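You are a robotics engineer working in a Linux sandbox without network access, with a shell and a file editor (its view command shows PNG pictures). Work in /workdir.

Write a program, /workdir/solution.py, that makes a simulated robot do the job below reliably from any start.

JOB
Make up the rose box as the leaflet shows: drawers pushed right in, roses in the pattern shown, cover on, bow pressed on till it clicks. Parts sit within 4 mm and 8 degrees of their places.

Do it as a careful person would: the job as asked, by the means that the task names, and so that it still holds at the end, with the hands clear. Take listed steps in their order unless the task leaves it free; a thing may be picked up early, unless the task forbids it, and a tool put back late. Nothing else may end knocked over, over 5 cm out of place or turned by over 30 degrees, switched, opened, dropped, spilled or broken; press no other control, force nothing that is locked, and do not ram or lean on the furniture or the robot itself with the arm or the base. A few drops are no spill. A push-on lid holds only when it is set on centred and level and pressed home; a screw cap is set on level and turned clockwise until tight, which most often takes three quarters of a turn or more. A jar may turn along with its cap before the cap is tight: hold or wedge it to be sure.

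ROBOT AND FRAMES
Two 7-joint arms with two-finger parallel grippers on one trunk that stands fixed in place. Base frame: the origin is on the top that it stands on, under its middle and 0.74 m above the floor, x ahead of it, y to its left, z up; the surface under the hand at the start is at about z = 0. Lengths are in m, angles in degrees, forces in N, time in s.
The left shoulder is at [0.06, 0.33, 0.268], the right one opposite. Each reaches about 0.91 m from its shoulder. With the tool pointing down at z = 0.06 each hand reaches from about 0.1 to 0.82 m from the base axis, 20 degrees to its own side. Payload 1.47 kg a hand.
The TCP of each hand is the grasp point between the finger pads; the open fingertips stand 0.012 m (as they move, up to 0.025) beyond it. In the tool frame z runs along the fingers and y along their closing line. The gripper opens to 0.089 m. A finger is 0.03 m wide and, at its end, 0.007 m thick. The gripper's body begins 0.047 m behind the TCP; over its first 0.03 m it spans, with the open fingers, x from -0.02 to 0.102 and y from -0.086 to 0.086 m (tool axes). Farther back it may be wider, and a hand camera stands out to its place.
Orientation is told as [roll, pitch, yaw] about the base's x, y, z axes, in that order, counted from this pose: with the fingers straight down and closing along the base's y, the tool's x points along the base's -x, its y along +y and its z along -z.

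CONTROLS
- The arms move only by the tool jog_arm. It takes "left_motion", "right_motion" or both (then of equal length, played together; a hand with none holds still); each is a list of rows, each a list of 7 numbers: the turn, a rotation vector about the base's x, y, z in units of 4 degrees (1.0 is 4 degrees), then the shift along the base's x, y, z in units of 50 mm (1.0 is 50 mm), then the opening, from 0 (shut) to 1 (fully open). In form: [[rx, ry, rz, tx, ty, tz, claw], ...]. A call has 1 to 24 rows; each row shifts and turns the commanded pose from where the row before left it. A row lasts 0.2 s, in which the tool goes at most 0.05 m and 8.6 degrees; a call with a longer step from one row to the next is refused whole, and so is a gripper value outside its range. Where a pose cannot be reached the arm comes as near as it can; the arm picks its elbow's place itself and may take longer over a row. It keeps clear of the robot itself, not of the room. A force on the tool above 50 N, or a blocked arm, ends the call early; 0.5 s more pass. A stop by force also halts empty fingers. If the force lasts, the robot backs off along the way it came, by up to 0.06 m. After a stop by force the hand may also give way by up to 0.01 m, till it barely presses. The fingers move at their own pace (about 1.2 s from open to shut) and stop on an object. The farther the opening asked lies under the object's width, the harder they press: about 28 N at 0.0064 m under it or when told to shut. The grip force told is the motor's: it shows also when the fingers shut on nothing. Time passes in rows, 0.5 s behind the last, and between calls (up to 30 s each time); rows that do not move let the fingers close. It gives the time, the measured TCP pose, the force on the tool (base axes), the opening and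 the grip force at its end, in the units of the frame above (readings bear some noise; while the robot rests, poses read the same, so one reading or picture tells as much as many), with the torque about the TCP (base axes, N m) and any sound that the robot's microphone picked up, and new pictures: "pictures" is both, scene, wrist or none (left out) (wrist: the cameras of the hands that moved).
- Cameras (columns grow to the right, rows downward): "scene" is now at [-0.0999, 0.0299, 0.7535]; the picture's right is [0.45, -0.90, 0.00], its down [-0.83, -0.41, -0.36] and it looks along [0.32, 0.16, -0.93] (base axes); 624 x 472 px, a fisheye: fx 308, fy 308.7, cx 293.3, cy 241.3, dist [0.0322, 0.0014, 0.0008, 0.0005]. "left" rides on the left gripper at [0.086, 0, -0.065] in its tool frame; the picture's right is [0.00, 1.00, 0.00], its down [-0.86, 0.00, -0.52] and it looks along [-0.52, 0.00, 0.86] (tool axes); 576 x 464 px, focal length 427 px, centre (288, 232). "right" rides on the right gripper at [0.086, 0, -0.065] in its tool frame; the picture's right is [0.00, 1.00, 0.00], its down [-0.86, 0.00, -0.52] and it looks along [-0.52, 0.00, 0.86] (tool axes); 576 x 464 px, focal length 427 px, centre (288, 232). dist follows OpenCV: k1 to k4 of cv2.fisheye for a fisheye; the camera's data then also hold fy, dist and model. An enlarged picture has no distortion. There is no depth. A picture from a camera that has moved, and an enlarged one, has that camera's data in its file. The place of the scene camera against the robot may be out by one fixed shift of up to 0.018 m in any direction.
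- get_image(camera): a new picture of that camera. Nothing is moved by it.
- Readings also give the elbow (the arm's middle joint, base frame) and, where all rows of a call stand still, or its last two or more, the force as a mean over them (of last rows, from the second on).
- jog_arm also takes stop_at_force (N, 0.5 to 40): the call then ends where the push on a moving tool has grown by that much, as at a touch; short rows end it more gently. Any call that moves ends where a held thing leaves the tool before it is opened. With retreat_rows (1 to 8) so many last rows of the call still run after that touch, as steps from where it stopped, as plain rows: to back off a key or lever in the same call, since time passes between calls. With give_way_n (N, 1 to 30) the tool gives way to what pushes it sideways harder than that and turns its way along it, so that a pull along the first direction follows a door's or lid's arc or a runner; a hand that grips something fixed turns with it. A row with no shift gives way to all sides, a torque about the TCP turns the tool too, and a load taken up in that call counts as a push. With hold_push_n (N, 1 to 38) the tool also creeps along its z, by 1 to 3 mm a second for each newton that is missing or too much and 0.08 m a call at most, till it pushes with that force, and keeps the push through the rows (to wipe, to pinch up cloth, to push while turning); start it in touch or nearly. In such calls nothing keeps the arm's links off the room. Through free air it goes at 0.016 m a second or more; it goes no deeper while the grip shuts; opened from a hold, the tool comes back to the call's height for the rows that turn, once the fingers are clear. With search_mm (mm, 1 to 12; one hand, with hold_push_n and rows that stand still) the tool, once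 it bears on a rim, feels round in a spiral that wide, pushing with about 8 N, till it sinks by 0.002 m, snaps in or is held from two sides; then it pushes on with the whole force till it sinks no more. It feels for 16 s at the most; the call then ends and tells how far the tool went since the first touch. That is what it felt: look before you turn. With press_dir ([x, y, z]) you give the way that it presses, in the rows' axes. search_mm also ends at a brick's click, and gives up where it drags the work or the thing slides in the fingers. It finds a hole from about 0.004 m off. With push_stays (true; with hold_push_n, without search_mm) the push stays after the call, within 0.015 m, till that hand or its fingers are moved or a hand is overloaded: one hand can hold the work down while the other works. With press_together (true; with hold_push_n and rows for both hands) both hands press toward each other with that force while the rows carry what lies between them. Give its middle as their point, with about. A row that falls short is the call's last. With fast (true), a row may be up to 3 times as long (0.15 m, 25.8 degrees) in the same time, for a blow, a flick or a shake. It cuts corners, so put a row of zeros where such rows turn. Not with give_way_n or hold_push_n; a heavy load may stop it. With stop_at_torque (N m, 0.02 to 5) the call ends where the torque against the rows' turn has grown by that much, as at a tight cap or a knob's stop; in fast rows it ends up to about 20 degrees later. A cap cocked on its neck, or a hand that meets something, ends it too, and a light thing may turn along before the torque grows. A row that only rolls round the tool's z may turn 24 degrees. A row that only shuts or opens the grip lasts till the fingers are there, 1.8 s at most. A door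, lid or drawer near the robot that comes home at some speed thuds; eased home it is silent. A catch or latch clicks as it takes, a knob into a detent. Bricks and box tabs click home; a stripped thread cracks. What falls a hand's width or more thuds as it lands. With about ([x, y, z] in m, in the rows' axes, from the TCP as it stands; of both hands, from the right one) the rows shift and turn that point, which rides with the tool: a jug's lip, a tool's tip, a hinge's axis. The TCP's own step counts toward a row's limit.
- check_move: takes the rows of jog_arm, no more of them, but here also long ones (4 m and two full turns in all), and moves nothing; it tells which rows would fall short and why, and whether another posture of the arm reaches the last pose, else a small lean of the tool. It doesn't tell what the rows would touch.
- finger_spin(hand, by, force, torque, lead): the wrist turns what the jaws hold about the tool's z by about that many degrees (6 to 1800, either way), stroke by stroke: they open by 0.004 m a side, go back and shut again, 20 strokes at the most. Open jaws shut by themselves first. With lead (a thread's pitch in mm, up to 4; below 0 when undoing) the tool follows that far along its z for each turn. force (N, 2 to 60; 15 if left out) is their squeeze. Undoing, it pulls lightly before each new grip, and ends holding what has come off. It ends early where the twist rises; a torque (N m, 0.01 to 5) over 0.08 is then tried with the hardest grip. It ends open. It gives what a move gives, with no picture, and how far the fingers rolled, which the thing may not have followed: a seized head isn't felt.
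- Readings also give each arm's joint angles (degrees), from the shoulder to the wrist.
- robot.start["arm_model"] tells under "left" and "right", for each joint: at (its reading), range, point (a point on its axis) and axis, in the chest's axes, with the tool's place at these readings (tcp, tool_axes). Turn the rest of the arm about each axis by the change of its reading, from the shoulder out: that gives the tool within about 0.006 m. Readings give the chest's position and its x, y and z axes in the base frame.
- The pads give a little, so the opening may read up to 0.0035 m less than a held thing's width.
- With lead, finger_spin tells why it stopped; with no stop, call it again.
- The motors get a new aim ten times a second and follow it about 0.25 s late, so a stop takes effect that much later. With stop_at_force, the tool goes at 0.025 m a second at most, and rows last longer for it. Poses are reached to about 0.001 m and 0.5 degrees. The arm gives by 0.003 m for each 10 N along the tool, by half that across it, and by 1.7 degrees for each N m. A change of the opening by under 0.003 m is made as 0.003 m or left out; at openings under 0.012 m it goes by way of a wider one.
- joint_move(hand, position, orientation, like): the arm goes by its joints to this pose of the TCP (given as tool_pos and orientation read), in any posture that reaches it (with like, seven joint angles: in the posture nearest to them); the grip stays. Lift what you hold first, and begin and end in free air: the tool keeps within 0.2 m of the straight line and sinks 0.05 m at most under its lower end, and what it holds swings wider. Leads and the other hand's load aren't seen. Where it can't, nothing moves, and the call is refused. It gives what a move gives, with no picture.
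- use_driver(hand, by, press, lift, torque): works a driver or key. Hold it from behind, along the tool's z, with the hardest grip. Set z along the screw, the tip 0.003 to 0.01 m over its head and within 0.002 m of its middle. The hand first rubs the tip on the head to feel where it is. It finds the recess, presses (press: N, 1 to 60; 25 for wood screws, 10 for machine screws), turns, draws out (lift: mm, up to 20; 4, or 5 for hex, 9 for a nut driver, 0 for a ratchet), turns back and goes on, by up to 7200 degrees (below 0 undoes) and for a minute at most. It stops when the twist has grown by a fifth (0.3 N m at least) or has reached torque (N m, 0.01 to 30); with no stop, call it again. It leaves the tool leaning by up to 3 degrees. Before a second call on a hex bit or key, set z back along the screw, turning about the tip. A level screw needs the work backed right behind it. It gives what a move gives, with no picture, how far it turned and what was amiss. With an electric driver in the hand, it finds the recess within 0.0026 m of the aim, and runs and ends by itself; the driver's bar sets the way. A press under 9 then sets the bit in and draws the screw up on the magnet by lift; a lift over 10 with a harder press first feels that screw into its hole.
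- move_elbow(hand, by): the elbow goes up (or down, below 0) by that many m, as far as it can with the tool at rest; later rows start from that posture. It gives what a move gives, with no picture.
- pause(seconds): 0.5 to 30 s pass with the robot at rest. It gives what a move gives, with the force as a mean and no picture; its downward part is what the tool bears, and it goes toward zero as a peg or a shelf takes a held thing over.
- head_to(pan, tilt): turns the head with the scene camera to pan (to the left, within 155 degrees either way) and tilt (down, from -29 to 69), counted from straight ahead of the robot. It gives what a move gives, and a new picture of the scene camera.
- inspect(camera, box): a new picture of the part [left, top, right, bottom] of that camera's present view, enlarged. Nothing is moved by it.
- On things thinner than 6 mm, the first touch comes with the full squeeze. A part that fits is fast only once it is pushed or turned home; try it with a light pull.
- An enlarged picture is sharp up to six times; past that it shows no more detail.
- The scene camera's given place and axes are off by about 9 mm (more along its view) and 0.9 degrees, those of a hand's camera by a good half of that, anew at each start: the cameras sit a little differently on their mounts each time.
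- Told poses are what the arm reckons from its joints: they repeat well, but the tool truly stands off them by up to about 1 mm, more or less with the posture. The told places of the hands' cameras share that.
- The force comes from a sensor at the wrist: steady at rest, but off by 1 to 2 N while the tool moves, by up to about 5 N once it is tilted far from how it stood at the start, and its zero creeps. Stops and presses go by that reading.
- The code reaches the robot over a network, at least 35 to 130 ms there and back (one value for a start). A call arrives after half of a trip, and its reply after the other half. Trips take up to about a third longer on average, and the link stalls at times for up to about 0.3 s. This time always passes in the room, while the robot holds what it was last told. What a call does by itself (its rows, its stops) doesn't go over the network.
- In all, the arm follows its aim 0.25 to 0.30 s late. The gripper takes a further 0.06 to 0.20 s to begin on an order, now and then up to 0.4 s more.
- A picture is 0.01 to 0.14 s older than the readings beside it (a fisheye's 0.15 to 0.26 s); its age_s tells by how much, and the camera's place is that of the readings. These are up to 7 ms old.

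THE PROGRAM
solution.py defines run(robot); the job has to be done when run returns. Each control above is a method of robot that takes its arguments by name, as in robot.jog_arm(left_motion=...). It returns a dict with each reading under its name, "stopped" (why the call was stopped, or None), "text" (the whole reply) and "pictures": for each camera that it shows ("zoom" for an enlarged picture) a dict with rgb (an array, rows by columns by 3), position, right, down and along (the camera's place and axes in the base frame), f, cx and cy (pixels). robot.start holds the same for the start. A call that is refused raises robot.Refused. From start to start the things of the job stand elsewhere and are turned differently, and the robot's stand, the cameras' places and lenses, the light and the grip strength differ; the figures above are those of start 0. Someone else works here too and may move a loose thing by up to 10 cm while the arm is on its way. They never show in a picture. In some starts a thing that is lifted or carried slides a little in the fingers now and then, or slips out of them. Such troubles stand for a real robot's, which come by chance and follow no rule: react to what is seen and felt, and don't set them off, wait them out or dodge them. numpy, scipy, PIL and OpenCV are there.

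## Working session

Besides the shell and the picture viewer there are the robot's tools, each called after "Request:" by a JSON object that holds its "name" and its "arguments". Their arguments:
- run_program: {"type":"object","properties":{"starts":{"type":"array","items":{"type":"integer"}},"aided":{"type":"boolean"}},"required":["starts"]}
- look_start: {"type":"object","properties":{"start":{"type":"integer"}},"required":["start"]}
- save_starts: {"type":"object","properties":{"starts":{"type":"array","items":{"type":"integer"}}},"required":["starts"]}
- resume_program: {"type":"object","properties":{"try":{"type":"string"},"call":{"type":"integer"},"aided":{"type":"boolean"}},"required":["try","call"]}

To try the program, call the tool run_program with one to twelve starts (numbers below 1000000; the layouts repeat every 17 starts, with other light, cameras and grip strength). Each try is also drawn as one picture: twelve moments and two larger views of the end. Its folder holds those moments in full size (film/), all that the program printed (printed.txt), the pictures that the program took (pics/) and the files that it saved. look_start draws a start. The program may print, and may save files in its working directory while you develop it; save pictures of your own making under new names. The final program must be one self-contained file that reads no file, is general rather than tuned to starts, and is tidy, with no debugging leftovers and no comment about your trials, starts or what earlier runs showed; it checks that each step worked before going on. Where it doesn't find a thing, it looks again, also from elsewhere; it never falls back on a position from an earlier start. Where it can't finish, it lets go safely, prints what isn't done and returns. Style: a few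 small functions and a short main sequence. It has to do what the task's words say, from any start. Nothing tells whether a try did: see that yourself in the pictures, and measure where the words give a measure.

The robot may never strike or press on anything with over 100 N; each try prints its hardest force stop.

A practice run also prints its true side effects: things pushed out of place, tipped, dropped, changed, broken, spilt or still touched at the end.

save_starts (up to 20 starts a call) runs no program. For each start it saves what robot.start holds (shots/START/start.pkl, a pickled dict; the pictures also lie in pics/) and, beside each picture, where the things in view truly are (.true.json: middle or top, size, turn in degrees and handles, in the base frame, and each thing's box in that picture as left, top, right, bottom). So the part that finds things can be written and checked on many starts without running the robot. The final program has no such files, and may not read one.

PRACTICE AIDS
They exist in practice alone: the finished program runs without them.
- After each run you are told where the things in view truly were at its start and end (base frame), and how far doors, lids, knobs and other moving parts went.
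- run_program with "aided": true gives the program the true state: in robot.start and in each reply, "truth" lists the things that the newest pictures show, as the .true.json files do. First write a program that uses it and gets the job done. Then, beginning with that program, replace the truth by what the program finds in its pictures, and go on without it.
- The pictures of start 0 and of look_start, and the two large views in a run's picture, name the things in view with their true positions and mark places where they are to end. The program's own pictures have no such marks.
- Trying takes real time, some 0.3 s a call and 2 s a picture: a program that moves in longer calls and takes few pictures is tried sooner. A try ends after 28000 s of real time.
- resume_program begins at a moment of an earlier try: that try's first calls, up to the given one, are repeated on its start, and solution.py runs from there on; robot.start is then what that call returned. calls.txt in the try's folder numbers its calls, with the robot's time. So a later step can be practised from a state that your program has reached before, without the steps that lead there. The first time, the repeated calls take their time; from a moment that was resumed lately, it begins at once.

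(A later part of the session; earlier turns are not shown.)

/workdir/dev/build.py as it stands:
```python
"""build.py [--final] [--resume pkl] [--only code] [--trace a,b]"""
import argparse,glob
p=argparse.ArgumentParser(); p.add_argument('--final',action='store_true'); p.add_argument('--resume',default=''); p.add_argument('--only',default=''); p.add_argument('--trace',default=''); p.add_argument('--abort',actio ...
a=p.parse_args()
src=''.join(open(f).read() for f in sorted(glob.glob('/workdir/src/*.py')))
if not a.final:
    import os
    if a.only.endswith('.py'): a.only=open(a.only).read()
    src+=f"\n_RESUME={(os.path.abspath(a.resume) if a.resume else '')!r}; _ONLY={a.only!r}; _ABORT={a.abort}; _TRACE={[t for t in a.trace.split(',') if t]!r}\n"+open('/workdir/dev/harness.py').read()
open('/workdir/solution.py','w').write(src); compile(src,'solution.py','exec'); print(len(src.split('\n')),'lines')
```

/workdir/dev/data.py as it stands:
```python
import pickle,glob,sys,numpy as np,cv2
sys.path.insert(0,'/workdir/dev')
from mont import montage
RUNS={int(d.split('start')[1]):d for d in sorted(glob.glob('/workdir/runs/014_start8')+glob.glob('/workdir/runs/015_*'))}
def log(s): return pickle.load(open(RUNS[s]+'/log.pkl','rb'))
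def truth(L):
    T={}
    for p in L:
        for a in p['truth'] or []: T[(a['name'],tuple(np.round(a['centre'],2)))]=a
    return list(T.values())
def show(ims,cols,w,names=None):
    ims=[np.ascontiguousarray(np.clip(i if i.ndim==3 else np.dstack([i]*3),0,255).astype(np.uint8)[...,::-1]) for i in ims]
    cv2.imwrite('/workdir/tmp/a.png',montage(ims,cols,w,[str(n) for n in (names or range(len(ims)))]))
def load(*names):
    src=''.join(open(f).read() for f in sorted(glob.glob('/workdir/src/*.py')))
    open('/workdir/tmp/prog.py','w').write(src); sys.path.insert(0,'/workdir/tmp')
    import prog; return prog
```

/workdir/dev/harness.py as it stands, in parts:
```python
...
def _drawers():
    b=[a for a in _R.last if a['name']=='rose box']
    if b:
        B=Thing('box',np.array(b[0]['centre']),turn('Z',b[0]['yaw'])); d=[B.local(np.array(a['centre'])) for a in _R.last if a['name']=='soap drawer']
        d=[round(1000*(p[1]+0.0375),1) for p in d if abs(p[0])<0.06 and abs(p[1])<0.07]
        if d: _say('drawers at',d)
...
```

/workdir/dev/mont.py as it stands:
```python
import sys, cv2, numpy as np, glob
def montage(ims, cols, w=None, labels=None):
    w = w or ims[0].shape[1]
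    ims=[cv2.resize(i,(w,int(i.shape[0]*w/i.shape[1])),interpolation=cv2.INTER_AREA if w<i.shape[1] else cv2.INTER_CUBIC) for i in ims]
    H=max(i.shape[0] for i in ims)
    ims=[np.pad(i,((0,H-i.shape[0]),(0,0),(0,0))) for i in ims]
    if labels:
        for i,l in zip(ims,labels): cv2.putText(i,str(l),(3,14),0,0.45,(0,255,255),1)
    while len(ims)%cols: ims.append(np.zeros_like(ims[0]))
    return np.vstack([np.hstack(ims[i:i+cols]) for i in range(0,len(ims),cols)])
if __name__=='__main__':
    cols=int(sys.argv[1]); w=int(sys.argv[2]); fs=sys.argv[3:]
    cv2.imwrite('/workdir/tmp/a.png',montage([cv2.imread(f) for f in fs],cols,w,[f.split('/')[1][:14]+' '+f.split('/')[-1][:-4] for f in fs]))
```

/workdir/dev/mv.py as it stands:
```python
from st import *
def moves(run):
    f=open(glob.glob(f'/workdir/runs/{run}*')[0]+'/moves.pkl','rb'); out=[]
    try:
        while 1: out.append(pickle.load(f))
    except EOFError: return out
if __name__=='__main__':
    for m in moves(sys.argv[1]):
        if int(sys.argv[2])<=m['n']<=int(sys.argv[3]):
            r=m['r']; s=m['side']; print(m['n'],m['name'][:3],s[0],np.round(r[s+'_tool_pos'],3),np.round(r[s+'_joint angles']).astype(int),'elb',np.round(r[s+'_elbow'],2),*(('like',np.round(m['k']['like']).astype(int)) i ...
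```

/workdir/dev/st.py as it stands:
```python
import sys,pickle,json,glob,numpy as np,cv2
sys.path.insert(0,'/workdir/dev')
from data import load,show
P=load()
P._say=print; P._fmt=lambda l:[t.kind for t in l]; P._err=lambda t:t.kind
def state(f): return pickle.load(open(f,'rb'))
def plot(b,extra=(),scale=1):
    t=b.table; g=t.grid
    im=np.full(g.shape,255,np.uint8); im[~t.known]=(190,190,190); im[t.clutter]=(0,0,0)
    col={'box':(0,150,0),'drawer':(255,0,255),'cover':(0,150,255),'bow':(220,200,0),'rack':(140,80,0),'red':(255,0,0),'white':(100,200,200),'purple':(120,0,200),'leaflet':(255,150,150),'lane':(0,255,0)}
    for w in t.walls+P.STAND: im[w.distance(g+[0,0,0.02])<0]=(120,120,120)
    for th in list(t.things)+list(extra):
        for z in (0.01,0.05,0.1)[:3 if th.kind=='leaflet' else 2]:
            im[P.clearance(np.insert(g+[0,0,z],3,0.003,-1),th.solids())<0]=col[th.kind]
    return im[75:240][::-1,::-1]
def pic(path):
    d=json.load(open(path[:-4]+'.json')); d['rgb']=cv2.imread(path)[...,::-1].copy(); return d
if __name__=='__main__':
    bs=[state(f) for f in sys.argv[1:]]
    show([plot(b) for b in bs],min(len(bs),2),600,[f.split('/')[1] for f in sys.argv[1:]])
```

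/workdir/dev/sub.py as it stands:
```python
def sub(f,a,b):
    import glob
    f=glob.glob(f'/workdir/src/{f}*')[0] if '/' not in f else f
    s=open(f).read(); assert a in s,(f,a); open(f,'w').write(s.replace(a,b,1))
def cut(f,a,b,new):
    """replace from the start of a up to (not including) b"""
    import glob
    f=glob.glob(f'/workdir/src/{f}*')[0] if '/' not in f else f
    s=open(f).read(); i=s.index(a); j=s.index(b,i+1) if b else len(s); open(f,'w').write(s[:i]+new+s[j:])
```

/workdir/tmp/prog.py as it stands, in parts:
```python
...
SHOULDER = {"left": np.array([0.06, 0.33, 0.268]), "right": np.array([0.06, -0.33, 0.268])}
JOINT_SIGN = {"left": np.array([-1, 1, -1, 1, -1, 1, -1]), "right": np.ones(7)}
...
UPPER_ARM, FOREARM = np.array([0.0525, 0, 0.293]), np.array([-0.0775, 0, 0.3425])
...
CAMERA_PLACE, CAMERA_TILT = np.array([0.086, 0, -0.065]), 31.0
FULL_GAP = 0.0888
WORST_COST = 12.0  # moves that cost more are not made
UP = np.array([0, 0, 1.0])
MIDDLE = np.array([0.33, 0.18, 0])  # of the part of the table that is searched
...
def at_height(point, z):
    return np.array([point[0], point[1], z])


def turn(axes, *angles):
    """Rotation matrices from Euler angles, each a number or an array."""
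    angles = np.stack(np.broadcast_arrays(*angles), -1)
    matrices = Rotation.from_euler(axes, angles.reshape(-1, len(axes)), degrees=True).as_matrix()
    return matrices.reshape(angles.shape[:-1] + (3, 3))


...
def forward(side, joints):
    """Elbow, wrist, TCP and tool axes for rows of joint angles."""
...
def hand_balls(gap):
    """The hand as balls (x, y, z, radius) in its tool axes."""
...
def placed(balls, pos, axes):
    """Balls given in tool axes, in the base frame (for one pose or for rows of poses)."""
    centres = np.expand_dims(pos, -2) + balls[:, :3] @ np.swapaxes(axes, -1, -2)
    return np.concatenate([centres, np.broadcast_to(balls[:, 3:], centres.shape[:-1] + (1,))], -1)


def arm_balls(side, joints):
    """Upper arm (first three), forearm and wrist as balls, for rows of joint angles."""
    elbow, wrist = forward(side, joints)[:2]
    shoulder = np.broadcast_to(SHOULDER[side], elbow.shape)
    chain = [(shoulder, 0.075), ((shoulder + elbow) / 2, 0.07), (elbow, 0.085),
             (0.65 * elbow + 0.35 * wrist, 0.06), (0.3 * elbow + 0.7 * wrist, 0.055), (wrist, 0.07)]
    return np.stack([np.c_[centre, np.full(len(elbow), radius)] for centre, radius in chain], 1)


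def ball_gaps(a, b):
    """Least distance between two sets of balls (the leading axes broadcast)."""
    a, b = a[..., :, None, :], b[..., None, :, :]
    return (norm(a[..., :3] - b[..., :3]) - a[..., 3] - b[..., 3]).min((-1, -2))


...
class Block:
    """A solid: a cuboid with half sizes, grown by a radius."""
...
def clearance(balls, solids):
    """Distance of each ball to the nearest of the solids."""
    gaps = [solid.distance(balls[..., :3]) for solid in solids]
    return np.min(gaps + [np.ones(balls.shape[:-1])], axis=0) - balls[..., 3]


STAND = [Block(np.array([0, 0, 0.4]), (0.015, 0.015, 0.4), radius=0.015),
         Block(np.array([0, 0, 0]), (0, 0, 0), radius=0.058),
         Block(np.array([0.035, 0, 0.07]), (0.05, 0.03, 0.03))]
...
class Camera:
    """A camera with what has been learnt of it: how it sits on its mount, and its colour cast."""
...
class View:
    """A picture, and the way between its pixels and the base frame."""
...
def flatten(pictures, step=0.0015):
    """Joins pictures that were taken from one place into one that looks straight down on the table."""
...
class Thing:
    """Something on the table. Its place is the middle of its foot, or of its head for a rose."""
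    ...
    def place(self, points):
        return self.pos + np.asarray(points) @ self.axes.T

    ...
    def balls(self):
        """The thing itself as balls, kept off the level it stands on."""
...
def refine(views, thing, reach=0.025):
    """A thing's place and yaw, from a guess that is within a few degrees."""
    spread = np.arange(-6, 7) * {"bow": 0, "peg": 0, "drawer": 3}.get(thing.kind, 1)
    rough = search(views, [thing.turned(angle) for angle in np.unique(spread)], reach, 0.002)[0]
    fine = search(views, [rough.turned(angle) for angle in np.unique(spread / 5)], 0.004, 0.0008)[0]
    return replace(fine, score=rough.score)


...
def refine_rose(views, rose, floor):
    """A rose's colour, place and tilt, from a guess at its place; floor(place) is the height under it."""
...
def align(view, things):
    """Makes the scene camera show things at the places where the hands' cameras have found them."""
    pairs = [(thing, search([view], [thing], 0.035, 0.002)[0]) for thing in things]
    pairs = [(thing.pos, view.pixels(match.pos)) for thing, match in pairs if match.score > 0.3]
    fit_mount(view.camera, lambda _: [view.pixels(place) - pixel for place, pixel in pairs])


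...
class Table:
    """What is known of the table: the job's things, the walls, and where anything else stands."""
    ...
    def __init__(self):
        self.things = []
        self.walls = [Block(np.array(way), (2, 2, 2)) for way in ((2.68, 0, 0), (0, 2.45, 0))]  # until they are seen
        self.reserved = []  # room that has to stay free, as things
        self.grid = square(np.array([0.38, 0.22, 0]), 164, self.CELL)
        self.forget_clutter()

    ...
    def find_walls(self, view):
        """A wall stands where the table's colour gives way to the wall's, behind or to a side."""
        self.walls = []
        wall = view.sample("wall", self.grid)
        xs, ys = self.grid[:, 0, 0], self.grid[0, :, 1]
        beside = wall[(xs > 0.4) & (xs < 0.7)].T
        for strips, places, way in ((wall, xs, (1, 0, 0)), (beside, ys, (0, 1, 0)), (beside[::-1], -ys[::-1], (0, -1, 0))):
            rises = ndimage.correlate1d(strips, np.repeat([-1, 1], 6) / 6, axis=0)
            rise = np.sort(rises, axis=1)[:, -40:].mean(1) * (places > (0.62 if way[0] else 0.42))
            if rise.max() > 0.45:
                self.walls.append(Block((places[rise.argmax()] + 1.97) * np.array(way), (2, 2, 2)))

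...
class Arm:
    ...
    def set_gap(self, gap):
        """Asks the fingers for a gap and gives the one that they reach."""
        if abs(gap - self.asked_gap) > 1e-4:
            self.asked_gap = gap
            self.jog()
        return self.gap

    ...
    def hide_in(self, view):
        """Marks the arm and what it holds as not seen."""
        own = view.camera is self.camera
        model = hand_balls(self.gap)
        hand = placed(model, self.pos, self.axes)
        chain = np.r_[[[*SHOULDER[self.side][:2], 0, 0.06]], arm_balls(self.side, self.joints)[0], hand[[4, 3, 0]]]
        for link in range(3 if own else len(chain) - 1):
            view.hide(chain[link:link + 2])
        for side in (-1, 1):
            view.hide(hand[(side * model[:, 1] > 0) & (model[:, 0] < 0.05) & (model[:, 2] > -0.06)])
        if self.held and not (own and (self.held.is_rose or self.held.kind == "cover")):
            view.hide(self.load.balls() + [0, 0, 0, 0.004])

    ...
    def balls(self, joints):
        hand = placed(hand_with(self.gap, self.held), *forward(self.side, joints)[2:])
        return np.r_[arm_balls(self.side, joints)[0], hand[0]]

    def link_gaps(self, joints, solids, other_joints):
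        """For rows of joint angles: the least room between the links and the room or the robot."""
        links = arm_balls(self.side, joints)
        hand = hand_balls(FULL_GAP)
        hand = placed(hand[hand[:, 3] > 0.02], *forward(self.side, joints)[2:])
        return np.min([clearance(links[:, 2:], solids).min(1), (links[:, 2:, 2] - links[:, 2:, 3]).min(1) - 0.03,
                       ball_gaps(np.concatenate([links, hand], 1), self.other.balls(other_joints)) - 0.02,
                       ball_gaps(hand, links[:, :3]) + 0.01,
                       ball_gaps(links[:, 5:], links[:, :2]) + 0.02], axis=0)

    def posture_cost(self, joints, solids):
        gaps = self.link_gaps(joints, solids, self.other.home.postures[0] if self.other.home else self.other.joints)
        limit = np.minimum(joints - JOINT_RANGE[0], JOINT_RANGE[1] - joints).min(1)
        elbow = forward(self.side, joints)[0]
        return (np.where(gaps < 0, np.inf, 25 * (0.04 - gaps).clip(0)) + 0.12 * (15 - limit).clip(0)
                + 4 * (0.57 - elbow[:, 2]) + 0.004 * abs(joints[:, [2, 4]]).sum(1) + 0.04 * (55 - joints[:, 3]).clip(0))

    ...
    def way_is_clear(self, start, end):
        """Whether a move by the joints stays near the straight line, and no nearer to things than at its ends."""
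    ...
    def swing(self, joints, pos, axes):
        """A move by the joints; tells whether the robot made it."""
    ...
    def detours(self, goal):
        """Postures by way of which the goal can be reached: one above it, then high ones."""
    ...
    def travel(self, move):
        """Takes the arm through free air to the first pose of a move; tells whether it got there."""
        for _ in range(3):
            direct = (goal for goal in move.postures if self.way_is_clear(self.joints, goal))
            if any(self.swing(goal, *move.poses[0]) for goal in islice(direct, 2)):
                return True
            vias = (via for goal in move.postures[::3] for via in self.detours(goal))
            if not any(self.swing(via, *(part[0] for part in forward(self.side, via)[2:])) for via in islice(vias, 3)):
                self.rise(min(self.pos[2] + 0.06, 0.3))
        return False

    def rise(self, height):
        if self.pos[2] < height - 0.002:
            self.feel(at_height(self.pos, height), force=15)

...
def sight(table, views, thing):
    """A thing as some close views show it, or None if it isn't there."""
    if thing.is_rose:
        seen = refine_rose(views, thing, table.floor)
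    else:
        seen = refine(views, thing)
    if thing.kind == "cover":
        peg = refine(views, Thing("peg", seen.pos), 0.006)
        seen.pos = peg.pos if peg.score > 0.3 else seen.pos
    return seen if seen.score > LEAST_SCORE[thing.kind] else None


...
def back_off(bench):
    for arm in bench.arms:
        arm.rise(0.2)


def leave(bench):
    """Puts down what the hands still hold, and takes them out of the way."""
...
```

```bash
cd /workdir/dev && cat > w7.py <<'EOF'
from st import *
from data import RUNS,log,truth
P._say=lambda *a,**k:None
for s in sorted(RUNS):
    L=log(s); T=truth(L)
    z=[p for p in L if p.get('cam')=='zoom' or p['tag'].startswith('scene') or p['tag'].startswith('zoom')]
    if s==0: print([(p['tag'],p.get('cam')) for p in L][:8], L[0].keys())
    break
EOF
python3 w7.py; sed -n 1,35p v2.py | cut -c1-220
```

```text
[('raw', 'scene'), ('tile', 'scene'), ('tile', 'scene'), ('tile', 'scene'), ('box', 'right'), ('box', 'right'), ('side', 'right'), ('drawer', 'right')] dict_keys(['position', 'right', 'down', 'along', 'f', 'cx', 'cy', 'fy', 'dist', 'model', 'age_s', 'rgb', 'cam', 'tag', 'truth', 'st'])
import sys,time; sys.path.insert(0,'/workdir/dev')
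from v1 import *
def hand_view(cam,p):
    v=View(cam,p); side=p['cam']; st=p['st']
    pos=np.array(st[side+'_tool_pos']); axes=turn('xyz',*st[side+'_orientation'])@tool_axes(0)
    hb=hand_balls(st[side+'_finger_gap']); hand=placed(hb,pos,axes)
    for s in (-1,1): v.hide(hand[(s*hb[:,1]>0)&(hb[:,0]<0.05)&(hb[:,2]>-0.06)&(hb[:,3]<0.02)])
    return v
def tthing(a,kind):
    t=Thing(kind,at_height(a['centre'],0),turn('Z',a['yaw']))
    if kind=='drawer': t.pos=t.place([0,0.0065,0])
    return t
def calib(L,T,verbose=False):
    cams={}; out=[]
    box0=tthing([a for a in T if a['name']=='rose box'][0],'box')
    for side in ('right','left'):
        cam=cams[side]=Camera(); box=box0.turned(1.5).moved([0.012,-0.01,0]); S=[]
        for p in L:
            if p['cam']==side and p['tag'] in('box','side'):
                v=hand_view(cam,p); b=refine([v],box); h=find_holes(v,b)
                out.append(f"{len(h)}h {b.score:.2f}")
                if len(h)>=4:
                    S.append((v,list(h),v.pixels(np.array(list(h.values()))))); box=calibrate(cam,S,b)
        out.append(err(box,T)+' |')
    if verbose: print(' '.join(out))
    return cams,box
if __name__=='__main__':
  for s in sorted(RUNS):
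    L=log(s); T=truth(L); t0=time.time(); print(s,end=' '); cams,box=calib(L,T,True); out=[]
    for p in L:
        if p['tag'] in ('drawer','cover','bow'):
            v=hand_view(cams[p['cam']],p); c=v.eye+v.axes[:,2]*0.2
            a=min([a for a in T if a['name']==NAME[p['tag']]],key=lambda a:norm(a['centre']-c)); g=tthing(a,p['tag']); g=g.turned(3).moved([0.01,0.008,0])
            out.append(err(refine([v],g),T))
    print('    ',' '.join(out),f'{time.time()-t0:.1f}s')
```

```bash
cd /workdir/dev && cat > w7.py <<'EOF'
from st import *
from data import RUNS,log,truth
P._say=lambda *a,**k:None
def tthing(a,kind):
    t=P.Thing(kind,P.at_height(a['centre'],0),P.turn('Z',a['yaw']))
    if kind=='drawer': t.pos=t.place([0,0.0065,0])
    return t
K={'rose box':'box','soap drawer':'drawer','dotted bow':'bow','rose carrier':'rack'}
for s in sorted(RUNS):
    L=log(s); T=truth(L)
    v=P.View(P.Camera(),P.flatten([p for p in L if p['tag']=='tile'])); t=P.Table()
    f=lambda:[round(float(abs(w.centre).max()-1.97),3) for w in t.walls]
    t.find_walls(v); a=f()
    P.align(v,[tthing(x,K[x['name']]) for x in T if x['name'] in K]); t.find_walls(v)
    st=pickle.load(open(f'/workdir/shots/{s}/start.pkl','rb')); j=np.array(st['left_joint angles']); q=j*P.JOINT_SIGN['left']; fore=P.turn('ZYZ',*q[:3])@P.turn('Y',q[3]); e=P.forward('left',j)[0][0]
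    print(s,a,f(),'start bulge',round((e+0.088*fore[:,1])[1]+0.05,3))
EOF
python3 w7.py
```

```text
0 [0.825, 0.515] [0.79, 0.525] start bulge 0.318
1 [0.775, 0.5] [0.75, 0.495] start bulge 0.501
4 [0.79, 0.725] [0.755, 0.695] start bulge 0.395
5 [0.76, 0.905] [0.735, 0.88] start bulge 0.355
6 [0.79, 0.52] [0.75, 0.505] start bulge 0.365
7 [0.805, 0.925] [0.78, 0.895] start bulge 0.376
8 [0.76, 0.915] [0.745, 0.895] start bulge 0.38
9 [0.76, 0.48] [0.755, 0.5] start bulge 0.299
10 [0.735, 0.52] [0.75, 0.5] start bulge 0.357
12 [0.76, 0.515] [0.75, 0.505] start bulge 0.301
13 [0.765, 0.505] [0.74, 0.495] start bulge 0.328
15 [0.745, 0.85] [0.75, 0.79] start bulge 0.382
16 [0.73, 0.465] [0.75, 0.505] start bulge 0.5
```

```bash
cd /workdir/dev && cat > ed.py <<'EOF'
from sub import *
cut('10','def arm_balls(','def ball_gaps(','''def arm_balls(side, joints):
    """Upper arm (first four), forearm and wrist as a chain of balls, for rows of joint angles."""
    q = np.atleast_2d(joints) * JOINT_SIGN[side]
    upper = turn("ZYZ", *q[:, :3].T)
    shoulder = placed(np.array([[0, 0, 0, 0.06], [0, -0.07, 0, 0.06]]), SHOULDER[side], turn("Z", q[:, 0]))
    middle = placed(np.array([[0, 0, 0.16, 0.06], [*UPPER_ARM, 0.07]]), SHOULDER[side], upper)
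    fore = np.array([[0, 0.088, 0, 0.05], [-0.07, 0.08, 0.09, 0.05], [-0.0775, 0, 0.13, 0.06],
                     [-0.0775, 0, 0.24, 0.06], [*FOREARM, 0.075]])
    return np.concatenate([shoulder, middle, placed(fore, middle[:, 1, :3], upper @ turn("Y", q[:, 3]))], 1)


''')
sub('20','for link in range(3 if own else len(chain) - 1):','for link in range(4 if own else len(chain) - 1):')
cut('20','        return np.min([clearance(links[:, 2:], solids)','    def posture_cost','''        return np.min([clearance(links[:, 3:], solids).min(1), (links[:, 3:, 2] - links[:, 3:, 3]).min(1) - 0.03,
                       ball_gaps(np.concatenate([links, hand], 1), self.other.balls(other_joints)) - 0.02,
                       ball_gaps(hand, links[:, :4]), ball_gaps(links[:, -1:], links[:, :3]) + 0.02], axis=0)

''')
sub('17','((2.68, 0, 0), (0, 2.45, 0))]  # until they are seen','((2.68, 0, 0), (0, 2 + LEAST_ROOM, 0))]  # until seen')
sub('17','self.walls.append(Block((places[rise.argmax()] + 1.97) * np.array(way), (2, 2, 2)))','self.walls.append(Block((2 + max(places[rise.argmax()] - 0.035, LEAST_ROOM)) * np.array(way), (2, 2, 2)))')
sub('00','FULL_GAP = 0.0888\n','FULL_GAP = 0.0888\nLEAST_ROOM = 0.485  # that the shoulders need to each side; no wall stands nearer\n')
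EOF
python3 ed.py; cat > w8.py <<'EOF'
from mv import *
import re
def gaps(side,j):
    o='left' if side=='right' else 'right'; oj=[0,-11,0,99,0,92,-90] if o=='left' else [-53,-11,-6,99,-1,92,-134]
    L=P.arm_balls(side,j); H=P.hand_balls(P.FULL_GAP); H=P.placed(H,*P.forward(side,j)[2:]); O=P.arm_balls(o,oj)
    return np.array([P.clearance(H,P.STAND[:3]).min(),P.clearance(H,P.STAND[3:]).min(),P.clearance(L[:,3:],P.STAND[:3]).min(),P.ball_gaps(np.concatenate([L,H],1),O)[0],P.ball_gaps(H,L[:,:4])[0],P.ball_gaps(L[:,-1:],L[:,:3])[0]])
seen=set(); ok=[]
print('hand-mast hand-bases links-mast other hand-upper wrist-upper')
for run in sys.argv[1:]:
    d=glob.glob(f'/workdir/runs/{run}*')[0]
    for m in re.finditer(r'REFUSED joint_move (\w+) \[(.*?)\] \[(.*?)\]',open(d+'/log.txt').read()):
        if (m.group(1),m.group(2)) in seen: continue
        seen.add((m.group(1),m.group(2))); j=np.array(m.group(3).split(),float); print(m.group(1)[0],m.group(2),j.astype(int),(1000*gaps(m.group(1),j)).astype(int))
    ok+=[gaps(m['side'],np.array(m['r'][m['side']+'_joint angles'])) for m in moves(run) if m['name']=='joint_move']
print((1000*np.sort(ok,0)[:5]).astype(int))
EOF
python3 w8.py 026_start2 026_start3
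```

```text
hand-mast hand-bases links-mast other hand-upper wrist-upper
l 0.17 0.34 0.3  [-22 -80   0 153   6 106 -80] [276   9 189 455   2 142]
r 0.17 0.2  0.16 [ 76  17   3 107  -1  56 -86] [140  25  -6 -37 296 281]
r 0.17 0.2  0.26 [ 75  13   4  96  -1  71 -86] [144  52  16   1 301 302]
l 0.03 0.23 0.31 [   4  -86    7  149   25  132 -132] [140  25 191 406 -10 162]
l 0.04 0.22 0.31 [   2  -95    2  151   27  130 -102] [118  48 216 395   4 153]
l 0.04 0.24 0.31 [  8 -82  28 141  16 132 138] [ 87  18  77 342 -17 176]
r 0.03 0.19 0.23 [  9  12  81 118   8  50 -66] [ 65  23   9 -41 293 258]
r 0.02 0.19 0.31 [  3  13  90 107   5  62 -60] [ 72  43  13 -21 299 281]
l 0.02 0.19 0.31 [   5  -86   14  149   34  131 -126] [100  59 156 367   1 154]
l 0.06 0.35 0.3  [ -39  -96   -8  151   -3  126 -100] [235  -8 123 391 -16 153]
l  0.09 -0.16  0.31 [101  -3 -22 110  20  67 -78] [ 61  71  35  24 300 275]
l  0.09 -0.16  0.41 [ 75  -2   2  93  20  83 -74] [ 60 134  40  47 301 307]
r 0.01 0.14 0.23 [  2  24  92 117  -3  62 -84] [ 26  45  24 -26 299 260]
r 0.01 0.14 0.33 [  0  26 101 104  -5  77 -78] [ 21  99  23  34 302 287]
l 0.05 0.34 0.3  [ -57  -95   -8  150   -3  128 -118] [225  -4  31 308 -13 157]
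r 0.02 0.14 0.23 [ -1  17  93 118   4  62 -90] [ 20  50  11 -20 299 258]
l 0.   0.42 0.31 [  8 -92  -5 148 -21 143 144] [293  36 258 467  22 167]
r  0.15 -0.36  0.31 [ -35  -61   -3  145    7  115 -154] [282  19  65 345  10 182]
r  0.16 -0.36  0.31 [ -51  -66   -1  147   13  115 -138] [283  13   5 283   3 172]
[[  5  20  -2   9   0  47]
 [ 14  21   4  24  12  53]
 [ 18  24  17  36  12  70]
 [ 18  24  25  50  12  74]
 [ 23  27  29  50  13 101]]
```

```bash
cd /workdir && grep -v REFUSED runs/026_start2/log.txt | awk -F'[][ ]' '$2>405' | grep -v "drawers at\|restore_room" | cut -c1-170 | head -50; cat runs/026_start2/surveys.txt | tail -4 | cut -c1-400; sed -n 415,424p runs/026_start2/calls.txt | cut -c1-200; ls runs/026_start2/pics | grep png | awk -F_ '$1>415 && $1<640' | tr '\n' ' '
```

```text
[406 577s] depth 0.0265 [0.2, 0.3, 0.2]
[410 581s] planted red(0.261,-0.075,0.093 y0 s0.98)<-1.0,-0.2 t2> [ 0.0007 -0.0008  0.    ]
[410 581s] == fetch [14] real 517 cpu 47
[410 581s] plan cover(0.328,-0.315,0.000 y2 s0.50)<-1.1,0.6 0.4> right 14 1.2 180
[417 590s] hover cover(0.329,-0.315,0.000 y3 s0.42)<-0.2,0.7 0.6> [-0.      0.0011  0.    ] 0.85
[422 598s]    text: heard: thud
[422 598s]    text: stopped in row 2 (right hand): the held thing left the tool; the commanded pose is now the measured one
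[422 598s] TROUBLE the right hand has lost hold of the cover | call:789 < jog:799 < go:806 < take:1349
[527 712s] surveyed walls [0.73, 0.47] missing {} real 612s
[527 712s] == fetch [14] real 612 cpu 59
[527 712s] plan cover(0.317,-0.339,0.000 y-0 s0.26)<-0.9,-23.4 0.8> right 14 1.7 180
[532 722s] TROUBLE a cover is not where it was | hover:1327 < take:1332 < fetch:1754
[615 801s] surveyed walls [0.73, 0.47] missing {} real 682s
[615 801s] == fetch [14] real 682 cpu 72
[615 801s] plan cover(0.317,-0.339,0.000 y-0 s0.23)<-0.7,-23.1 0.8> right 14 1.7 180
[620 812s] TROUBLE a cover is not where it was | hover:1327 < take:1332 < fetch:1754
[690 890s] surveyed walls [0.73, 0.47] missing {} real 754s
[690 890s] == fetch [14] real 754 cpu 85
[690 890s] plan cover(0.316,-0.339,0.000 y-1 s0.27)<-2.0,-23.4 0.4> right 14 1.6 180
[694 900s] TROUBLE a cover is not where it was | hover:1327 < take:1332 < fetch:1754
[763 982s] surveyed walls [0.73, 0.47] missing {} real 828s
[763 982s] == fetch [14] real 828 cpu 103
[763 982s] plan cover(0.317,-0.316,0.000 y-1 s0.40)<-1.0,0.2 0.2> right 14 1.8 180
[769 999s] hover cover(0.318,-0.315,0.000 y0 s0.40)<0.4,0.7 1.0> [-0.      0.0011  0.    ] 0.84
[776 1010s] check_box 0.0027 0.54
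[776 1010s] cover in hand cover(0.311,-0.113,0.209 y-88 s0.17)<0.4,-0.1 -0.7> cover(0.311,-0.114,0.209 y-88 s0.40)<-0.2,-0.7 -0.7> true [-0.7 -0.2 45.2] t0 dyaw 0.7
[778 1015s] nest (0.003, 0.014, 1) False [ 0.0001 -0.0003  0.0006]
[779 1016s] nest (0.003, 0.002, 1) False [-0.0001  0.0002 -0.    ]
[780 1017s] nest (-0.004, 0.002, 1) False [-0.0001  0.0008  0.0002]
[781 1019s] nest (-0.003, 0.003, 0) False [0.0004 0.0001 0.0004]
[782 1020s] nest (-0.003, -0.005, 0) True [ 0.0005 -0.0002  0.005 ]
[784 1022s] cover top 0.1199
[785 1024s] == fetch [15] real 864 cpu 104
[785 1024s] plan bow(0.460,-0.049,0.000 y0 s0.46) right 15 0.4 180
[790 1028s] hover bow(0.460,-0.050,0.000 y0 s0.69) [-0.0011  0.0022  0.    ] 0.66
[797 1039s] peg [0.002 0.001 0.   ] 0.9959471225738525 
[799 1042s] bow [0.0004 0.0008 0.0195] [-0.6, -0.7, 0.0]
[800 1045s]    text: the right tool went since the first touch: [-0.0003, 0.0003, -0.0178]
[800 1045s]    text: heard: snap
[800 1045s]    text: stopped in row 8 (right hand): it sank and bears again, or is held from two sides; the commanded pose is now the measured one
[800 1045s] press 20 [ 0.3078 -0.093   0.1566] [-0.5, -1.2, 0.8]
[800 1045s] bow [-0.0007  0.001   0.0003] [-0.5, -1.2, 0.8]
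[805 1054s] END real 899s cpu 105s
box(0.312,-0.098,0.000 y-88 s0.74)<-0.9,0.4 0.7> leaflet(0.548,-0.053,0.000 y-12 s0.29) rack(0.261,0.102,0.000 y82 s0.30) cover(0.317,-0.339,0.000 y-0 s0.26)<-0.9,-23.4 0.8> bow(0.460,-0.050,0.000 y0 s0.46)
box(0.312,-0.097,0.000 y-88 s0.76)<-1.3,1.1 0.9> leaflet(0.550,-0.067,0.000 y-4 s0.29) rack(0.261,0.101,0.000 y82 s0.30) cover(0.317,-0.339,0.000 y-0 s0.23)<-0.7,-23.1 0.8> bow(0.460,-0.050,0.000 y0 s0.47)
box(0.312,-0.097,0.000 y-88 s0.76)<-1.3,1.0 0.7> leaflet(0.538,-0.079,0.000 y0 s0.30) rack(0.261,0.100,0.000 y81 s0.29) cover(0.316,-0.339,0.000 y-1 s0.27)<-2.0,-23.4 0.4> bow(0.460,-0.050,0.000 y0 s0.48)
box(0.312,-0.096,0.000 y-88 s0.78)<-0.8,2.1 0.9> leaflet(0.549,-0.075,0.000 y-4 s0.31) rack(0.262,0.102,0.000 y82 s0.29) cover(0.317,-0.316,0.000 y-1 s0.40)<-1.0,0.2 0.2> bow(0.460,-0.049,0.000 y0 s0.46)
415 606.7 s joint_move
416 606.7 s get_image
417 609.7 s joint_move
418 611.3 s joint_move
419 611.4 s get_image
420 613.1 s joint_move
421 620.1 s joint_move
422 622.0 s joint_move
423 622.0 s get_image
424 628.0 s joint_move
416_right.png 418_right.png 420_right.png 422_right.png 438_right.png 440_right.png 447_right.png 453_right.png 455_right.png 459_right.png 461_right.png 470_scene.png 471_zoom.png 472_zoom.png 473_zoom.png 475_left.png 478_right.png 482_left.png 484_left.png 521_left.png 523_left.png 525_left.png 529_right.png 532_left.png 535_right.png 572_right.png 574_right.png 576_right.png 579_right.png 582_scene.png 583_zoom.png 584_zoom.png 585_zoom.png 587_left.png 590_right.png 593_left.png 602_left.png 604_left.png 606_left.png 608_left.png 623_left.png 626_right.png 628_right.png 630_right.png 
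```

```bash
cd /workdir/dev && python3 mont.py 4 320 $(for n in 470_scene 475_left 478_right 482_left 484_left 521_left 523_left 525_left 529_right 532_left 535_right 572_right; do echo ../runs/026_start2/pics/$n.png; done)
```

```text
(no output)
```

View /workdir/tmp/a.png

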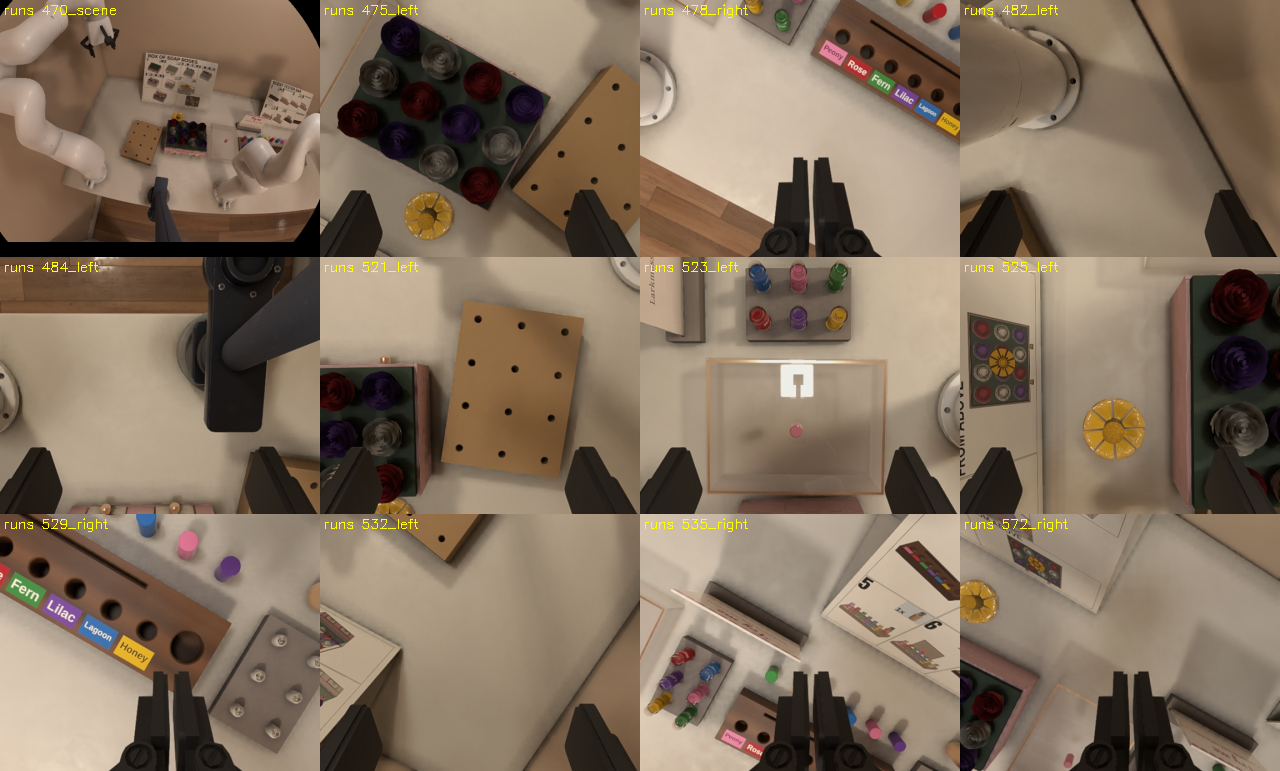

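```bash
cd /workdir/dev && cat > ed.py <<'EOF'
from sub import *
cut('30','''    if thing.is_rose:
        seen = refine_rose(views''','    return seen if seen.score','''    if thing.is_rose:
        seen = refine_rose(views, thing, table.floor)
    elif thing.kind == "cover":
        peg = refine(views, Thing("peg", thing.pos))
        seen = refine(views, replace(thing, pos=peg.pos), 0.003)
        seen = replace(seen, pos=peg.pos, score=min(seen.score, peg.score - 0.2))
    else:
        seen = refine(views, thing)
''')
sub('20','self.other.balls(other_joints)) - 0.02,\n                       ball_gaps(hand, links[:, :4]),','self.other.balls(other_joints)) - 0.03,\n                       ball_gaps(hand, links[:, :4]) - 0.008,')
cut('20','        for _ in range(3):\n            direct','    def rise','''        refusals = 0
        for _ in range(3):
            for goal in islice((goal for goal in move.postures if self.way_is_clear(self.joints, goal)), 2):
                if self.swing(goal, *move.poses[0]):
                    return True
                refusals += 1
            if refusals > 2:
                break
            vias = (via for goal in move.postures[::3] for via in self.detours(goal))
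            if not any(self.swing(via, *(part[0] for part in forward(self.side, via)[2:])) for via in islice(vias, 3)):
                self.rise(min(self.pos[2] + 0.06, 0.3))
        return False

''')
sub('90','''        arm.rise(0.2)
''','''        arm.rise(0.2)
        if not arm.held:
            arm.set_gap(FULL_GAP)
''')
sub('/workdir/dev/harness.py','d=[round(1000*(p[1]+0.0375),1)','d=[round(float(1000*(p[1]+0.0375)),1)')
EOF
python3 ed.py; cd ..; python3 dev/build.py
cat > dev/lg.sh <<'EOF'
#!/bin/bash
# lg.sh RUN from to [pattern to drop]
awk -F'[][ ]' -v a=${2:-0} -v b=${3:-99999} '$2>=a && $2<=b' /workdir/runs/$1*/log.txt | grep -v "${4:-REFUSED\|drawers at\|restore_room\| tip \| depth \| nest }" | cut -c1-175
EOF
chmod +x dev/lg.sh
```

```text
1939 lines
```

Request:
{"name": "run_program", "arguments": {"starts": [3,0,1,9], "aided": true}}

```text
start 3: the program ran to its end; ended at 867 s after 553 calls; force stops 0; side effects: rb rose1 is still touched; picture: runs/027_start3/film.png
truly, at the start (base frame, m): rose box middle [0.303, -0.075, 0.037], turned -92.0 degrees; soap drawer middle [0.474, -0.119, 0.015], turned -167.0 degrees; soap drawer middle [0.52, -0.313, 0.015], turned 142.0 degrees; soap rose middle [0.507, 0.294, 0.031], turned -5.0 degrees; soap rose middle [0.422, 0.153, 0.038], turned -90.0 degrees; soap rose middle [0.422, 0.095, 0.038], turned -90.0 degrees; soap rose middle [0.421, 0.27, 0.031], turned 2.0 degrees; soap rose middle [0.364, 0.153, 0.038], turned -90.0 degrees; soap rose middle [0.364, 0.095, 0.038], turned -90.0 degrees; soap rose middle [0.306, 0.211, 0.038], turned -90.0 degrees; soap rose middle [0.306, 0.153, 0.038], turned -90.0 degrees; soap rose middle [0.306, 0.095, 0.038], turned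 -90.0 degrees; soap rose middle [0.333, 0.283, 0.031], turned 3.0 degrees; soap rose middle [0.135, 0.096, 0.031], turned 43.0 degrees; soap rose middle [0.248, 0.095, 0.038], turned -90.0 degrees; clear cover middle [0.338, -0.306, 0.037], turned -1.0 degrees
truly, at the end (base frame, m): rose box middle [0.308, -0.077, 0.037], turned -91.0 degrees; soap drawer middle [0.272, -0.026, 0.019], turned -91.0 degrees; soap drawer middle [0.27, -0.126, 0.019], turned -91.0 degrees; soap rose middle [0.307, -0.103, 0.078], turned -37.0 degrees; soap rose middle [0.482, 0.34, 0.399], turned -114.0 degrees; soap rose middle [0.422, 0.095, 0.038], turned -90.0 degrees; soap rose middle [0.357, -0.154, 0.078], turned 1.0 degrees; soap rose middle [0.306, -0.152, 0.078], turned -88.0 degrees; soap rose middle [0.308, -0.053, 0.078], turned -76.0 degrees; soap rose middle [0.306, 0.211, 0.038], turned -90.0 degrees; soap rose middle [0.31, -0.003, 0.078], turned -90.0 degrees; soap rose middle [0.358, -0.104, 0.078], turned -31.0 degrees; soap rose middle [0.36, -0.004, 0.078], turned 3.0 degrees; soap rose middle [0.359, -0.054, 0.078], turned 43.0 degrees; soap rose middle [0.248, 0.095, 0.038], turned -90.0 degrees; clear cover middle [0.338, -0.306, 0.037], turned -1.0 degrees
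[272] TROUBLE a rose does not stand in its hole | plant_rose:1533 < fit:1742 < fetch:1761
Looking again: a rose does not stand in its hole.
[319] TROUBLE the left arm finds no way to its rest | rest:963 < begin:977 < look:998 < sweep:1110
Looking again: the left arm finds no way to its rest.
[389] TROUBLE the left arm was held up | go:810 < plant_rose:1516 < fit:1742 < fetch:1761
Looking again: the left arm was held up.
[469] TROUBLE a rose does not find its hole | plant_rose:1526 < fit:1742 < <genexpr>:1775 < complete:1775
Looking again: a rose does not find its hole.
[550] TROUBLE a rose does not find its hole | plant_rose:1526 < fit:1742 < <genexpr>:1775 < complete:1775
Looking again: a rose does not find its hole.
[551] TROUBLE there is no room to put the white rose down | unload:1414 < <lambda>:1804 < leave:1806 < run:1820
While leaving: there is no room to put the white rose down.
Not done: middle row, front row, cover, bow.
[553] END real 755s cpu 108s

start 0: the program ran to its end; ended at 747 s after 364 calls; force stops 0; side effects: none; picture: runs/027_start0/film.png
truly, at the start (base frame, m): rose box middle [0.251, -0.096, 0.037], turned 9.0 degrees; soap drawer middle [0.429, -0.133, 0.015], turned -175.0 degrees; soap drawer middle [0.508, -0.317, 0.015], turned -174.0 degrees; soap rose middle [0.392, 0.299, 0.031], turned 35.0 degrees; soap rose middle [0.34, 0.134, 0.038], turned -95.0 degrees; soap rose middle [0.335, 0.076, 0.038], turned -95.0 degrees; soap rose middle [0.288, 0.197, 0.038], turned -95.0 degrees; soap rose middle [0.283, 0.14, 0.038], turned -95.0 degrees; soap rose middle [0.277, 0.082, 0.038], turned -95.0 degrees; soap rose middle [0.225, 0.145, 0.038], turned -95.0 degrees; soap rose middle [0.219, 0.087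, 0.038], turned -95.0 degrees; soap rose middle [0.306, 0.283, 0.031], turned -19.0 degrees; soap rose middle [0.167, 0.15, 0.038], turned -95.0 degrees; soap rose middle [0.162, 0.093, 0.038], turned -95.0 degrees; clear cover middle [0.302, -0.296, 0.037], turned -1.0 degrees; dotted bow middle [0.438, 0.062, 0.015], turned 39.0 degrees
truly, at the end (base frame, m): rose box middle [0.249, -0.092, 0.037], turned 9.0 degrees; soap rose middle [0.392, 0.299, 0.031], turned 35.0 degrees; soap rose middle [0.34, 0.134, 0.038], turned -95.0 degrees; soap rose middle [0.335, 0.076, 0.038], turned -95.0 degrees; soap rose middle [0.288, 0.197, 0.038], turned -95.0 degrees; soap rose middle [0.283, 0.14, 0.038], turned -95.0 degrees; soap rose middle [0.277, 0.082, 0.038], turned -95.0 degrees; soap rose middle [0.239, 0.381, 0.016], turned -13.0 degrees; soap rose middle [0.225, 0.145, 0.038], turned -95.0 degrees; soap rose middle [0.219, 0.087, 0.038], turned -95.0 degrees; soap rose middle [0.306, 0.283, 0.031], turned -19.0 degrees; soap rose middle [0.167, 0.15, 0.038], turned -95.0 degrees; soap rose middle [0.162, 0.093, 0.038], turned -95.0 degrees; clear cover middle [0.569, 0.35, 0.037], turned 0.0 degrees; dotted bow middle [0.438, 0.062, 0.015], turned 39.0 degrees; tester bar middle [0.3, -0.715, 0.017], turned -90.0 degrees
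[85] TROUBLE the drawer does not come down on the table | fit_drawer:1468 < fit:1742 < fetch:1761
Looking again: the drawer does not come down on the table.
[120] TROUBLE the drawer does not come down on the table | fit_drawer:1468 < fit:1742 < <genexpr>:1775 < complete:1775
Looking again: the drawer does not come down on the table.
[209] TROUBLE a red rose is not where it was | hover:1334 < take:1339 < fetch:1761
Looking again: a red rose is not where it was.
[249] TROUBLE a red rose is not where it was | hover:1334 < take:1339 < fetch:1761
Looking again: a red rose is not where it was.
[286] TROUBLE a red rose is not where it was | hover:1334 < take:1339 < fetch:1761
Looking again: a red rose is not where it was.
[325] TROUBLE a red rose is not where it was | hover:1334 < take:1339 < fetch:1761
Looking again: a red rose is not where it was.
[362] TROUBLE a red rose is not where it was | hover:1334 < take:1339 < fetch:1761
Looking again: a red rose is not where it was.
Not done: back row, middle row, front row, cover, bow.
[364] END real 651s cpu 132s

start 1: the program ran to its end; ended at 673 s after 397 calls; force stops 0; side effects: rb cover is still touched; picture: runs/027_start1/film.png
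truly, at the start (base frame, m): rose box middle [0.255, -0.076, 0.037], turned 147.0 degrees; soap drawer middle [0.451, -0.103, 0.015], turned 165.0 degrees; soap drawer middle [0.522, -0.332, 0.015], turned 170.0 degrees; soap rose middle [0.448, 0.314, 0.031], turned -12.0 degrees; soap rose middle [0.446, 0.165, 0.038], turned -89.0 degrees; soap rose middle [0.447, 0.107, 0.038], turned -89.0 degrees; soap rose middle [0.388, 0.222, 0.038], turned -89.0 degrees; soap rose middle [0.388, 0.164, 0.038], turned -89.0 degrees; soap rose middle [0.389, 0.106, 0.038], turned -89.0 degrees; soap rose middle [0.33, 0.221, 0.038], turned -89.0 degrees; soap rose middle [0.33, 0.163, 0.038], turned -89.0 degrees; soap rose middle [0.331, 0.105, 0.038], turned -89.0 degrees; soap rose middle [0.053, 0.168, 0.031], turned -18.0 degrees; soap rose middle [0.19, 0.168, 0.031], turned 110.0 degrees; soap rose middle [0.273, 0.105, 0.038], turned -89.0 degrees; clear cover middle [0.322, -0.302, 0.037], turned 0.0 degrees
truly, at the end (base frame, m): rose box middle [0.25, -0.107, 0.037], turned 143.0 degrees; soap drawer middle [0.267, -0.003, 0.018], turned 143.0 degrees; soap rose middle [0.448, 0.314, 0.031], turned -12.0 degrees; soap rose middle [0.417, 0.125, 0.038], turned -92.0 degrees; soap rose middle [0.415, 0.067, 0.038], turned -92.0 degrees; soap rose middle [0.361, 0.185, 0.038], turned -92.0 degrees; soap rose middle [0.359, 0.127, 0.038], turned -92.0 degrees; soap rose middle [0.358, 0.069, 0.038], turned -119.0 degrees; soap rose middle [0.304, 0.187, 0.038], turned -92.0 degrees; soap rose middle [0.301, 0.129, 0.038], turned -92.0 degrees; soap rose middle [0.298, 0.07, 0.038], turned -105.0 degrees; soap rose middle [0.053, 0.168, 0.031], turned -18.0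 degrees; soap rose middle [0.19, 0.168, 0.031], turned 110.0 degrees; soap rose middle [0.242, 0.073, 0.038], turned -90.0 degrees; clear cover middle [0.266, -0.685, 0.365], turned 121.0 degrees; dotted bow middle [0.456, 0.01, 0.015], turned -74.0 degrees
nded pose is now the measured one
[372]    text: the left forearm leant on something, up to 64 N
[372]    text: stopped in row 3 (left hand): the arm was blocked (forearm on something outside); the commanded pose is now the measured one
[373]    text: the left forearm leant on something, up to 52 N
[373]    text: stopped in row 3 (left hand): the arm was blocked (forearm on something outside); the commanded pose is now the measured one
[374]    text: the left forearm leant on something, up to 48 N
[374]    text: stopped in row 3 (left hand): the arm was blocked (forearm on something outside); the commanded pose is now the measured one
[375]    text: the left forearm leant on something, up to 51 N
[375]    text: stopped in row 3 (left hand): the arm was blocked (forearm on something outside); the commanded pose is now the measured one
[376]    text: the left forearm leant on something, up to 46 N
[376]    text: stopped in row 2 (left hand): the arm was blocked (forearm on something outside); the commanded pose is now the measured one
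[377]    text: the left forearm leant on something, up to 47 N
[377]    text: stopped in row 2 (left hand): the arm was blocked (forearm on something outside); the commanded pose is now the measured one
[378]    text: the left forearm leant on something, up to 49 N
[378]    text: stopped in row 3 (left hand): the arm was blocked (forearm on something outside); the commanded pose is now the measured one
[379]    text: the left forearm leant on something, up to 47 N
[379]    text: stopped in row 2 (left hand): the arm was blocked (forearm on something outside); the commanded pose is now the measured one
[380]    text: the left forearm leant on something, up to 46 N
[380]    text: stopped in row 2 (left hand): the arm was blocked (forearm on something outside); the commanded pose is now the measured one
[381]    text: the left forearm leant on something, up to 57 N
[381]    text: stopped in row 6 (left hand): the arm was blocked (forearm on something outside); the commanded pose is now the measured one
[382]    text: the left forearm leant on something, up to 41 N
[393] TROUBLE the left arm was held up | go:810 < drag_box:1651 < restore_room:1727
Looking again: the left arm was held up.
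[395] TROUBLE there is no way to put the cover down | put_down:1364 < unload:1413 < <lambda>:1804 < leave:1806
While leaving: there is no way to put the cover down.
Not done: back row, middle row, front row, cover, bow.
[397] END real 669s cpu 91s

start 9: the program ran to its end; ended at 746 s after 390 calls; force stops 0; side effects: none; picture: runs/027_start9/film.png
truly, at the start (base frame, m): rose box middle [0.286, -0.088, 0.037], turned 84.0 degrees; soap drawer middle [0.458, -0.119, 0.015], turned -171.0 degrees; soap drawer middle [0.551, -0.321, 0.015], turned 100.0 degrees; soap rose middle [0.486, 0.287, 0.031], turned 158.0 degrees; soap rose middle [0.517, 0.165, 0.031], turned -137.0 degrees; soap rose middle [0.422, 0.095, 0.038], turned -90.0 degrees; soap rose middle [0.378, 0.279, 0.031], turned 10.0 degrees; soap rose middle [0.364, 0.153, 0.038], turned -90.0 degrees; soap rose middle [0.364, 0.095, 0.038], turned -90.0 degrees; soap rose middle [0.283, 0.334, 0.031], turned -121.0 degrees; soap rose middle [0.306, 0.153, 0.038], turned -90.0 degrees; soap rose middle [0.306, 0.095, 0.038], turned -90.0 degrees; soap rose middle [0.116, 0.207, 0.031], turned 33.0 degrees; soap rose middle [0.248, 0.153, 0.038], turned -90.0 degrees; soap rose middle [0.248, 0.095, 0.038], turned -90.0 degrees; clear cover middle [0.335, -0.303, 0.037], turned 0.0 degrees
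truly, at the end (base frame, m): rose box middle [0.287, -0.09, 0.037], turned 85.0 degrees; soap rose middle [0.486, 0.287, 0.031], turned 158.0 degrees; soap rose middle [0.517, 0.165, 0.031], turned -137.0 degrees; soap rose middle [0.422, 0.095, 0.038], turned -90.0 degrees; soap rose middle [0.378, 0.279, 0.031], turned 10.0 degrees; soap rose middle [0.364, 0.153, 0.038], turned -90.0 degrees; soap rose middle [0.364, 0.095, 0.038], turned -90.0 degrees; soap rose middle [0.283, 0.334, 0.031], turned -121.0 degrees; soap rose middle [0.306, 0.153, 0.038], turned -90.0 degrees; soap rose middle [0.306, 0.095, 0.038], turned -90.0 degrees; soap rose middle [0.116, 0.207, 0.031], turned 33.0 degrees; soap rose middle [0.248, 0.153, 0.038], turned -90.0 degrees; soap rose middle [0.248, 0.095, 0.038], turned -90.0 degrees; clear cover middle [0.335, -0.313, 0.037], turned -1.0 degrees; dotted bow middle [0.469, 0.005, 0.015], turned -85.0 degrees; leaflet middle [0.641, -0.025, 0.133], turned -90.0 degrees
[79] TROUBLE the right arm was held up | go:810 < drag_box:1651 < make_room:1715
Looking again: the right arm was held up.
[138] TROUBLE the right arm was held up | go:810 < drag_box:1651 < make_room:1715
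Looking again: the right arm was held up.
[261] TROUBLE the left arm was held up | go:810 < drag_box:1651 < restore_room:1727
Looking again: the left arm was held up.
[347] TROUBLE a red rose is not where it was | hover:1334 < take:1339 < fetch:1761
Looking again: a red rose is not where it was.
[390] TROUBLE a red rose is not where it was | hover:1334 < take:1339 < fetch:1761
Looking again: a red rose is not where it was.
[390] TROUBLE the left arm finds no way to its rest | rest:963 < rest:1021 < survey:1198 < survey:1914
Looking again: the left arm finds no way to its rest.
[390] TROUBLE the left arm finds no way to its rest | rest:963 < rest:1021 < survey:1198 < survey:1914
Looking again: the left arm finds no way to its rest.
[390] TROUBLE the left arm finds no way to its rest | rest:963 < rest:1021 < leave:1806 < run:1820
While leaving: the left arm finds no way to its rest.
Not done: back row, middle row, front row, cover, bow.
[390] END real 582s cpu 136s
```

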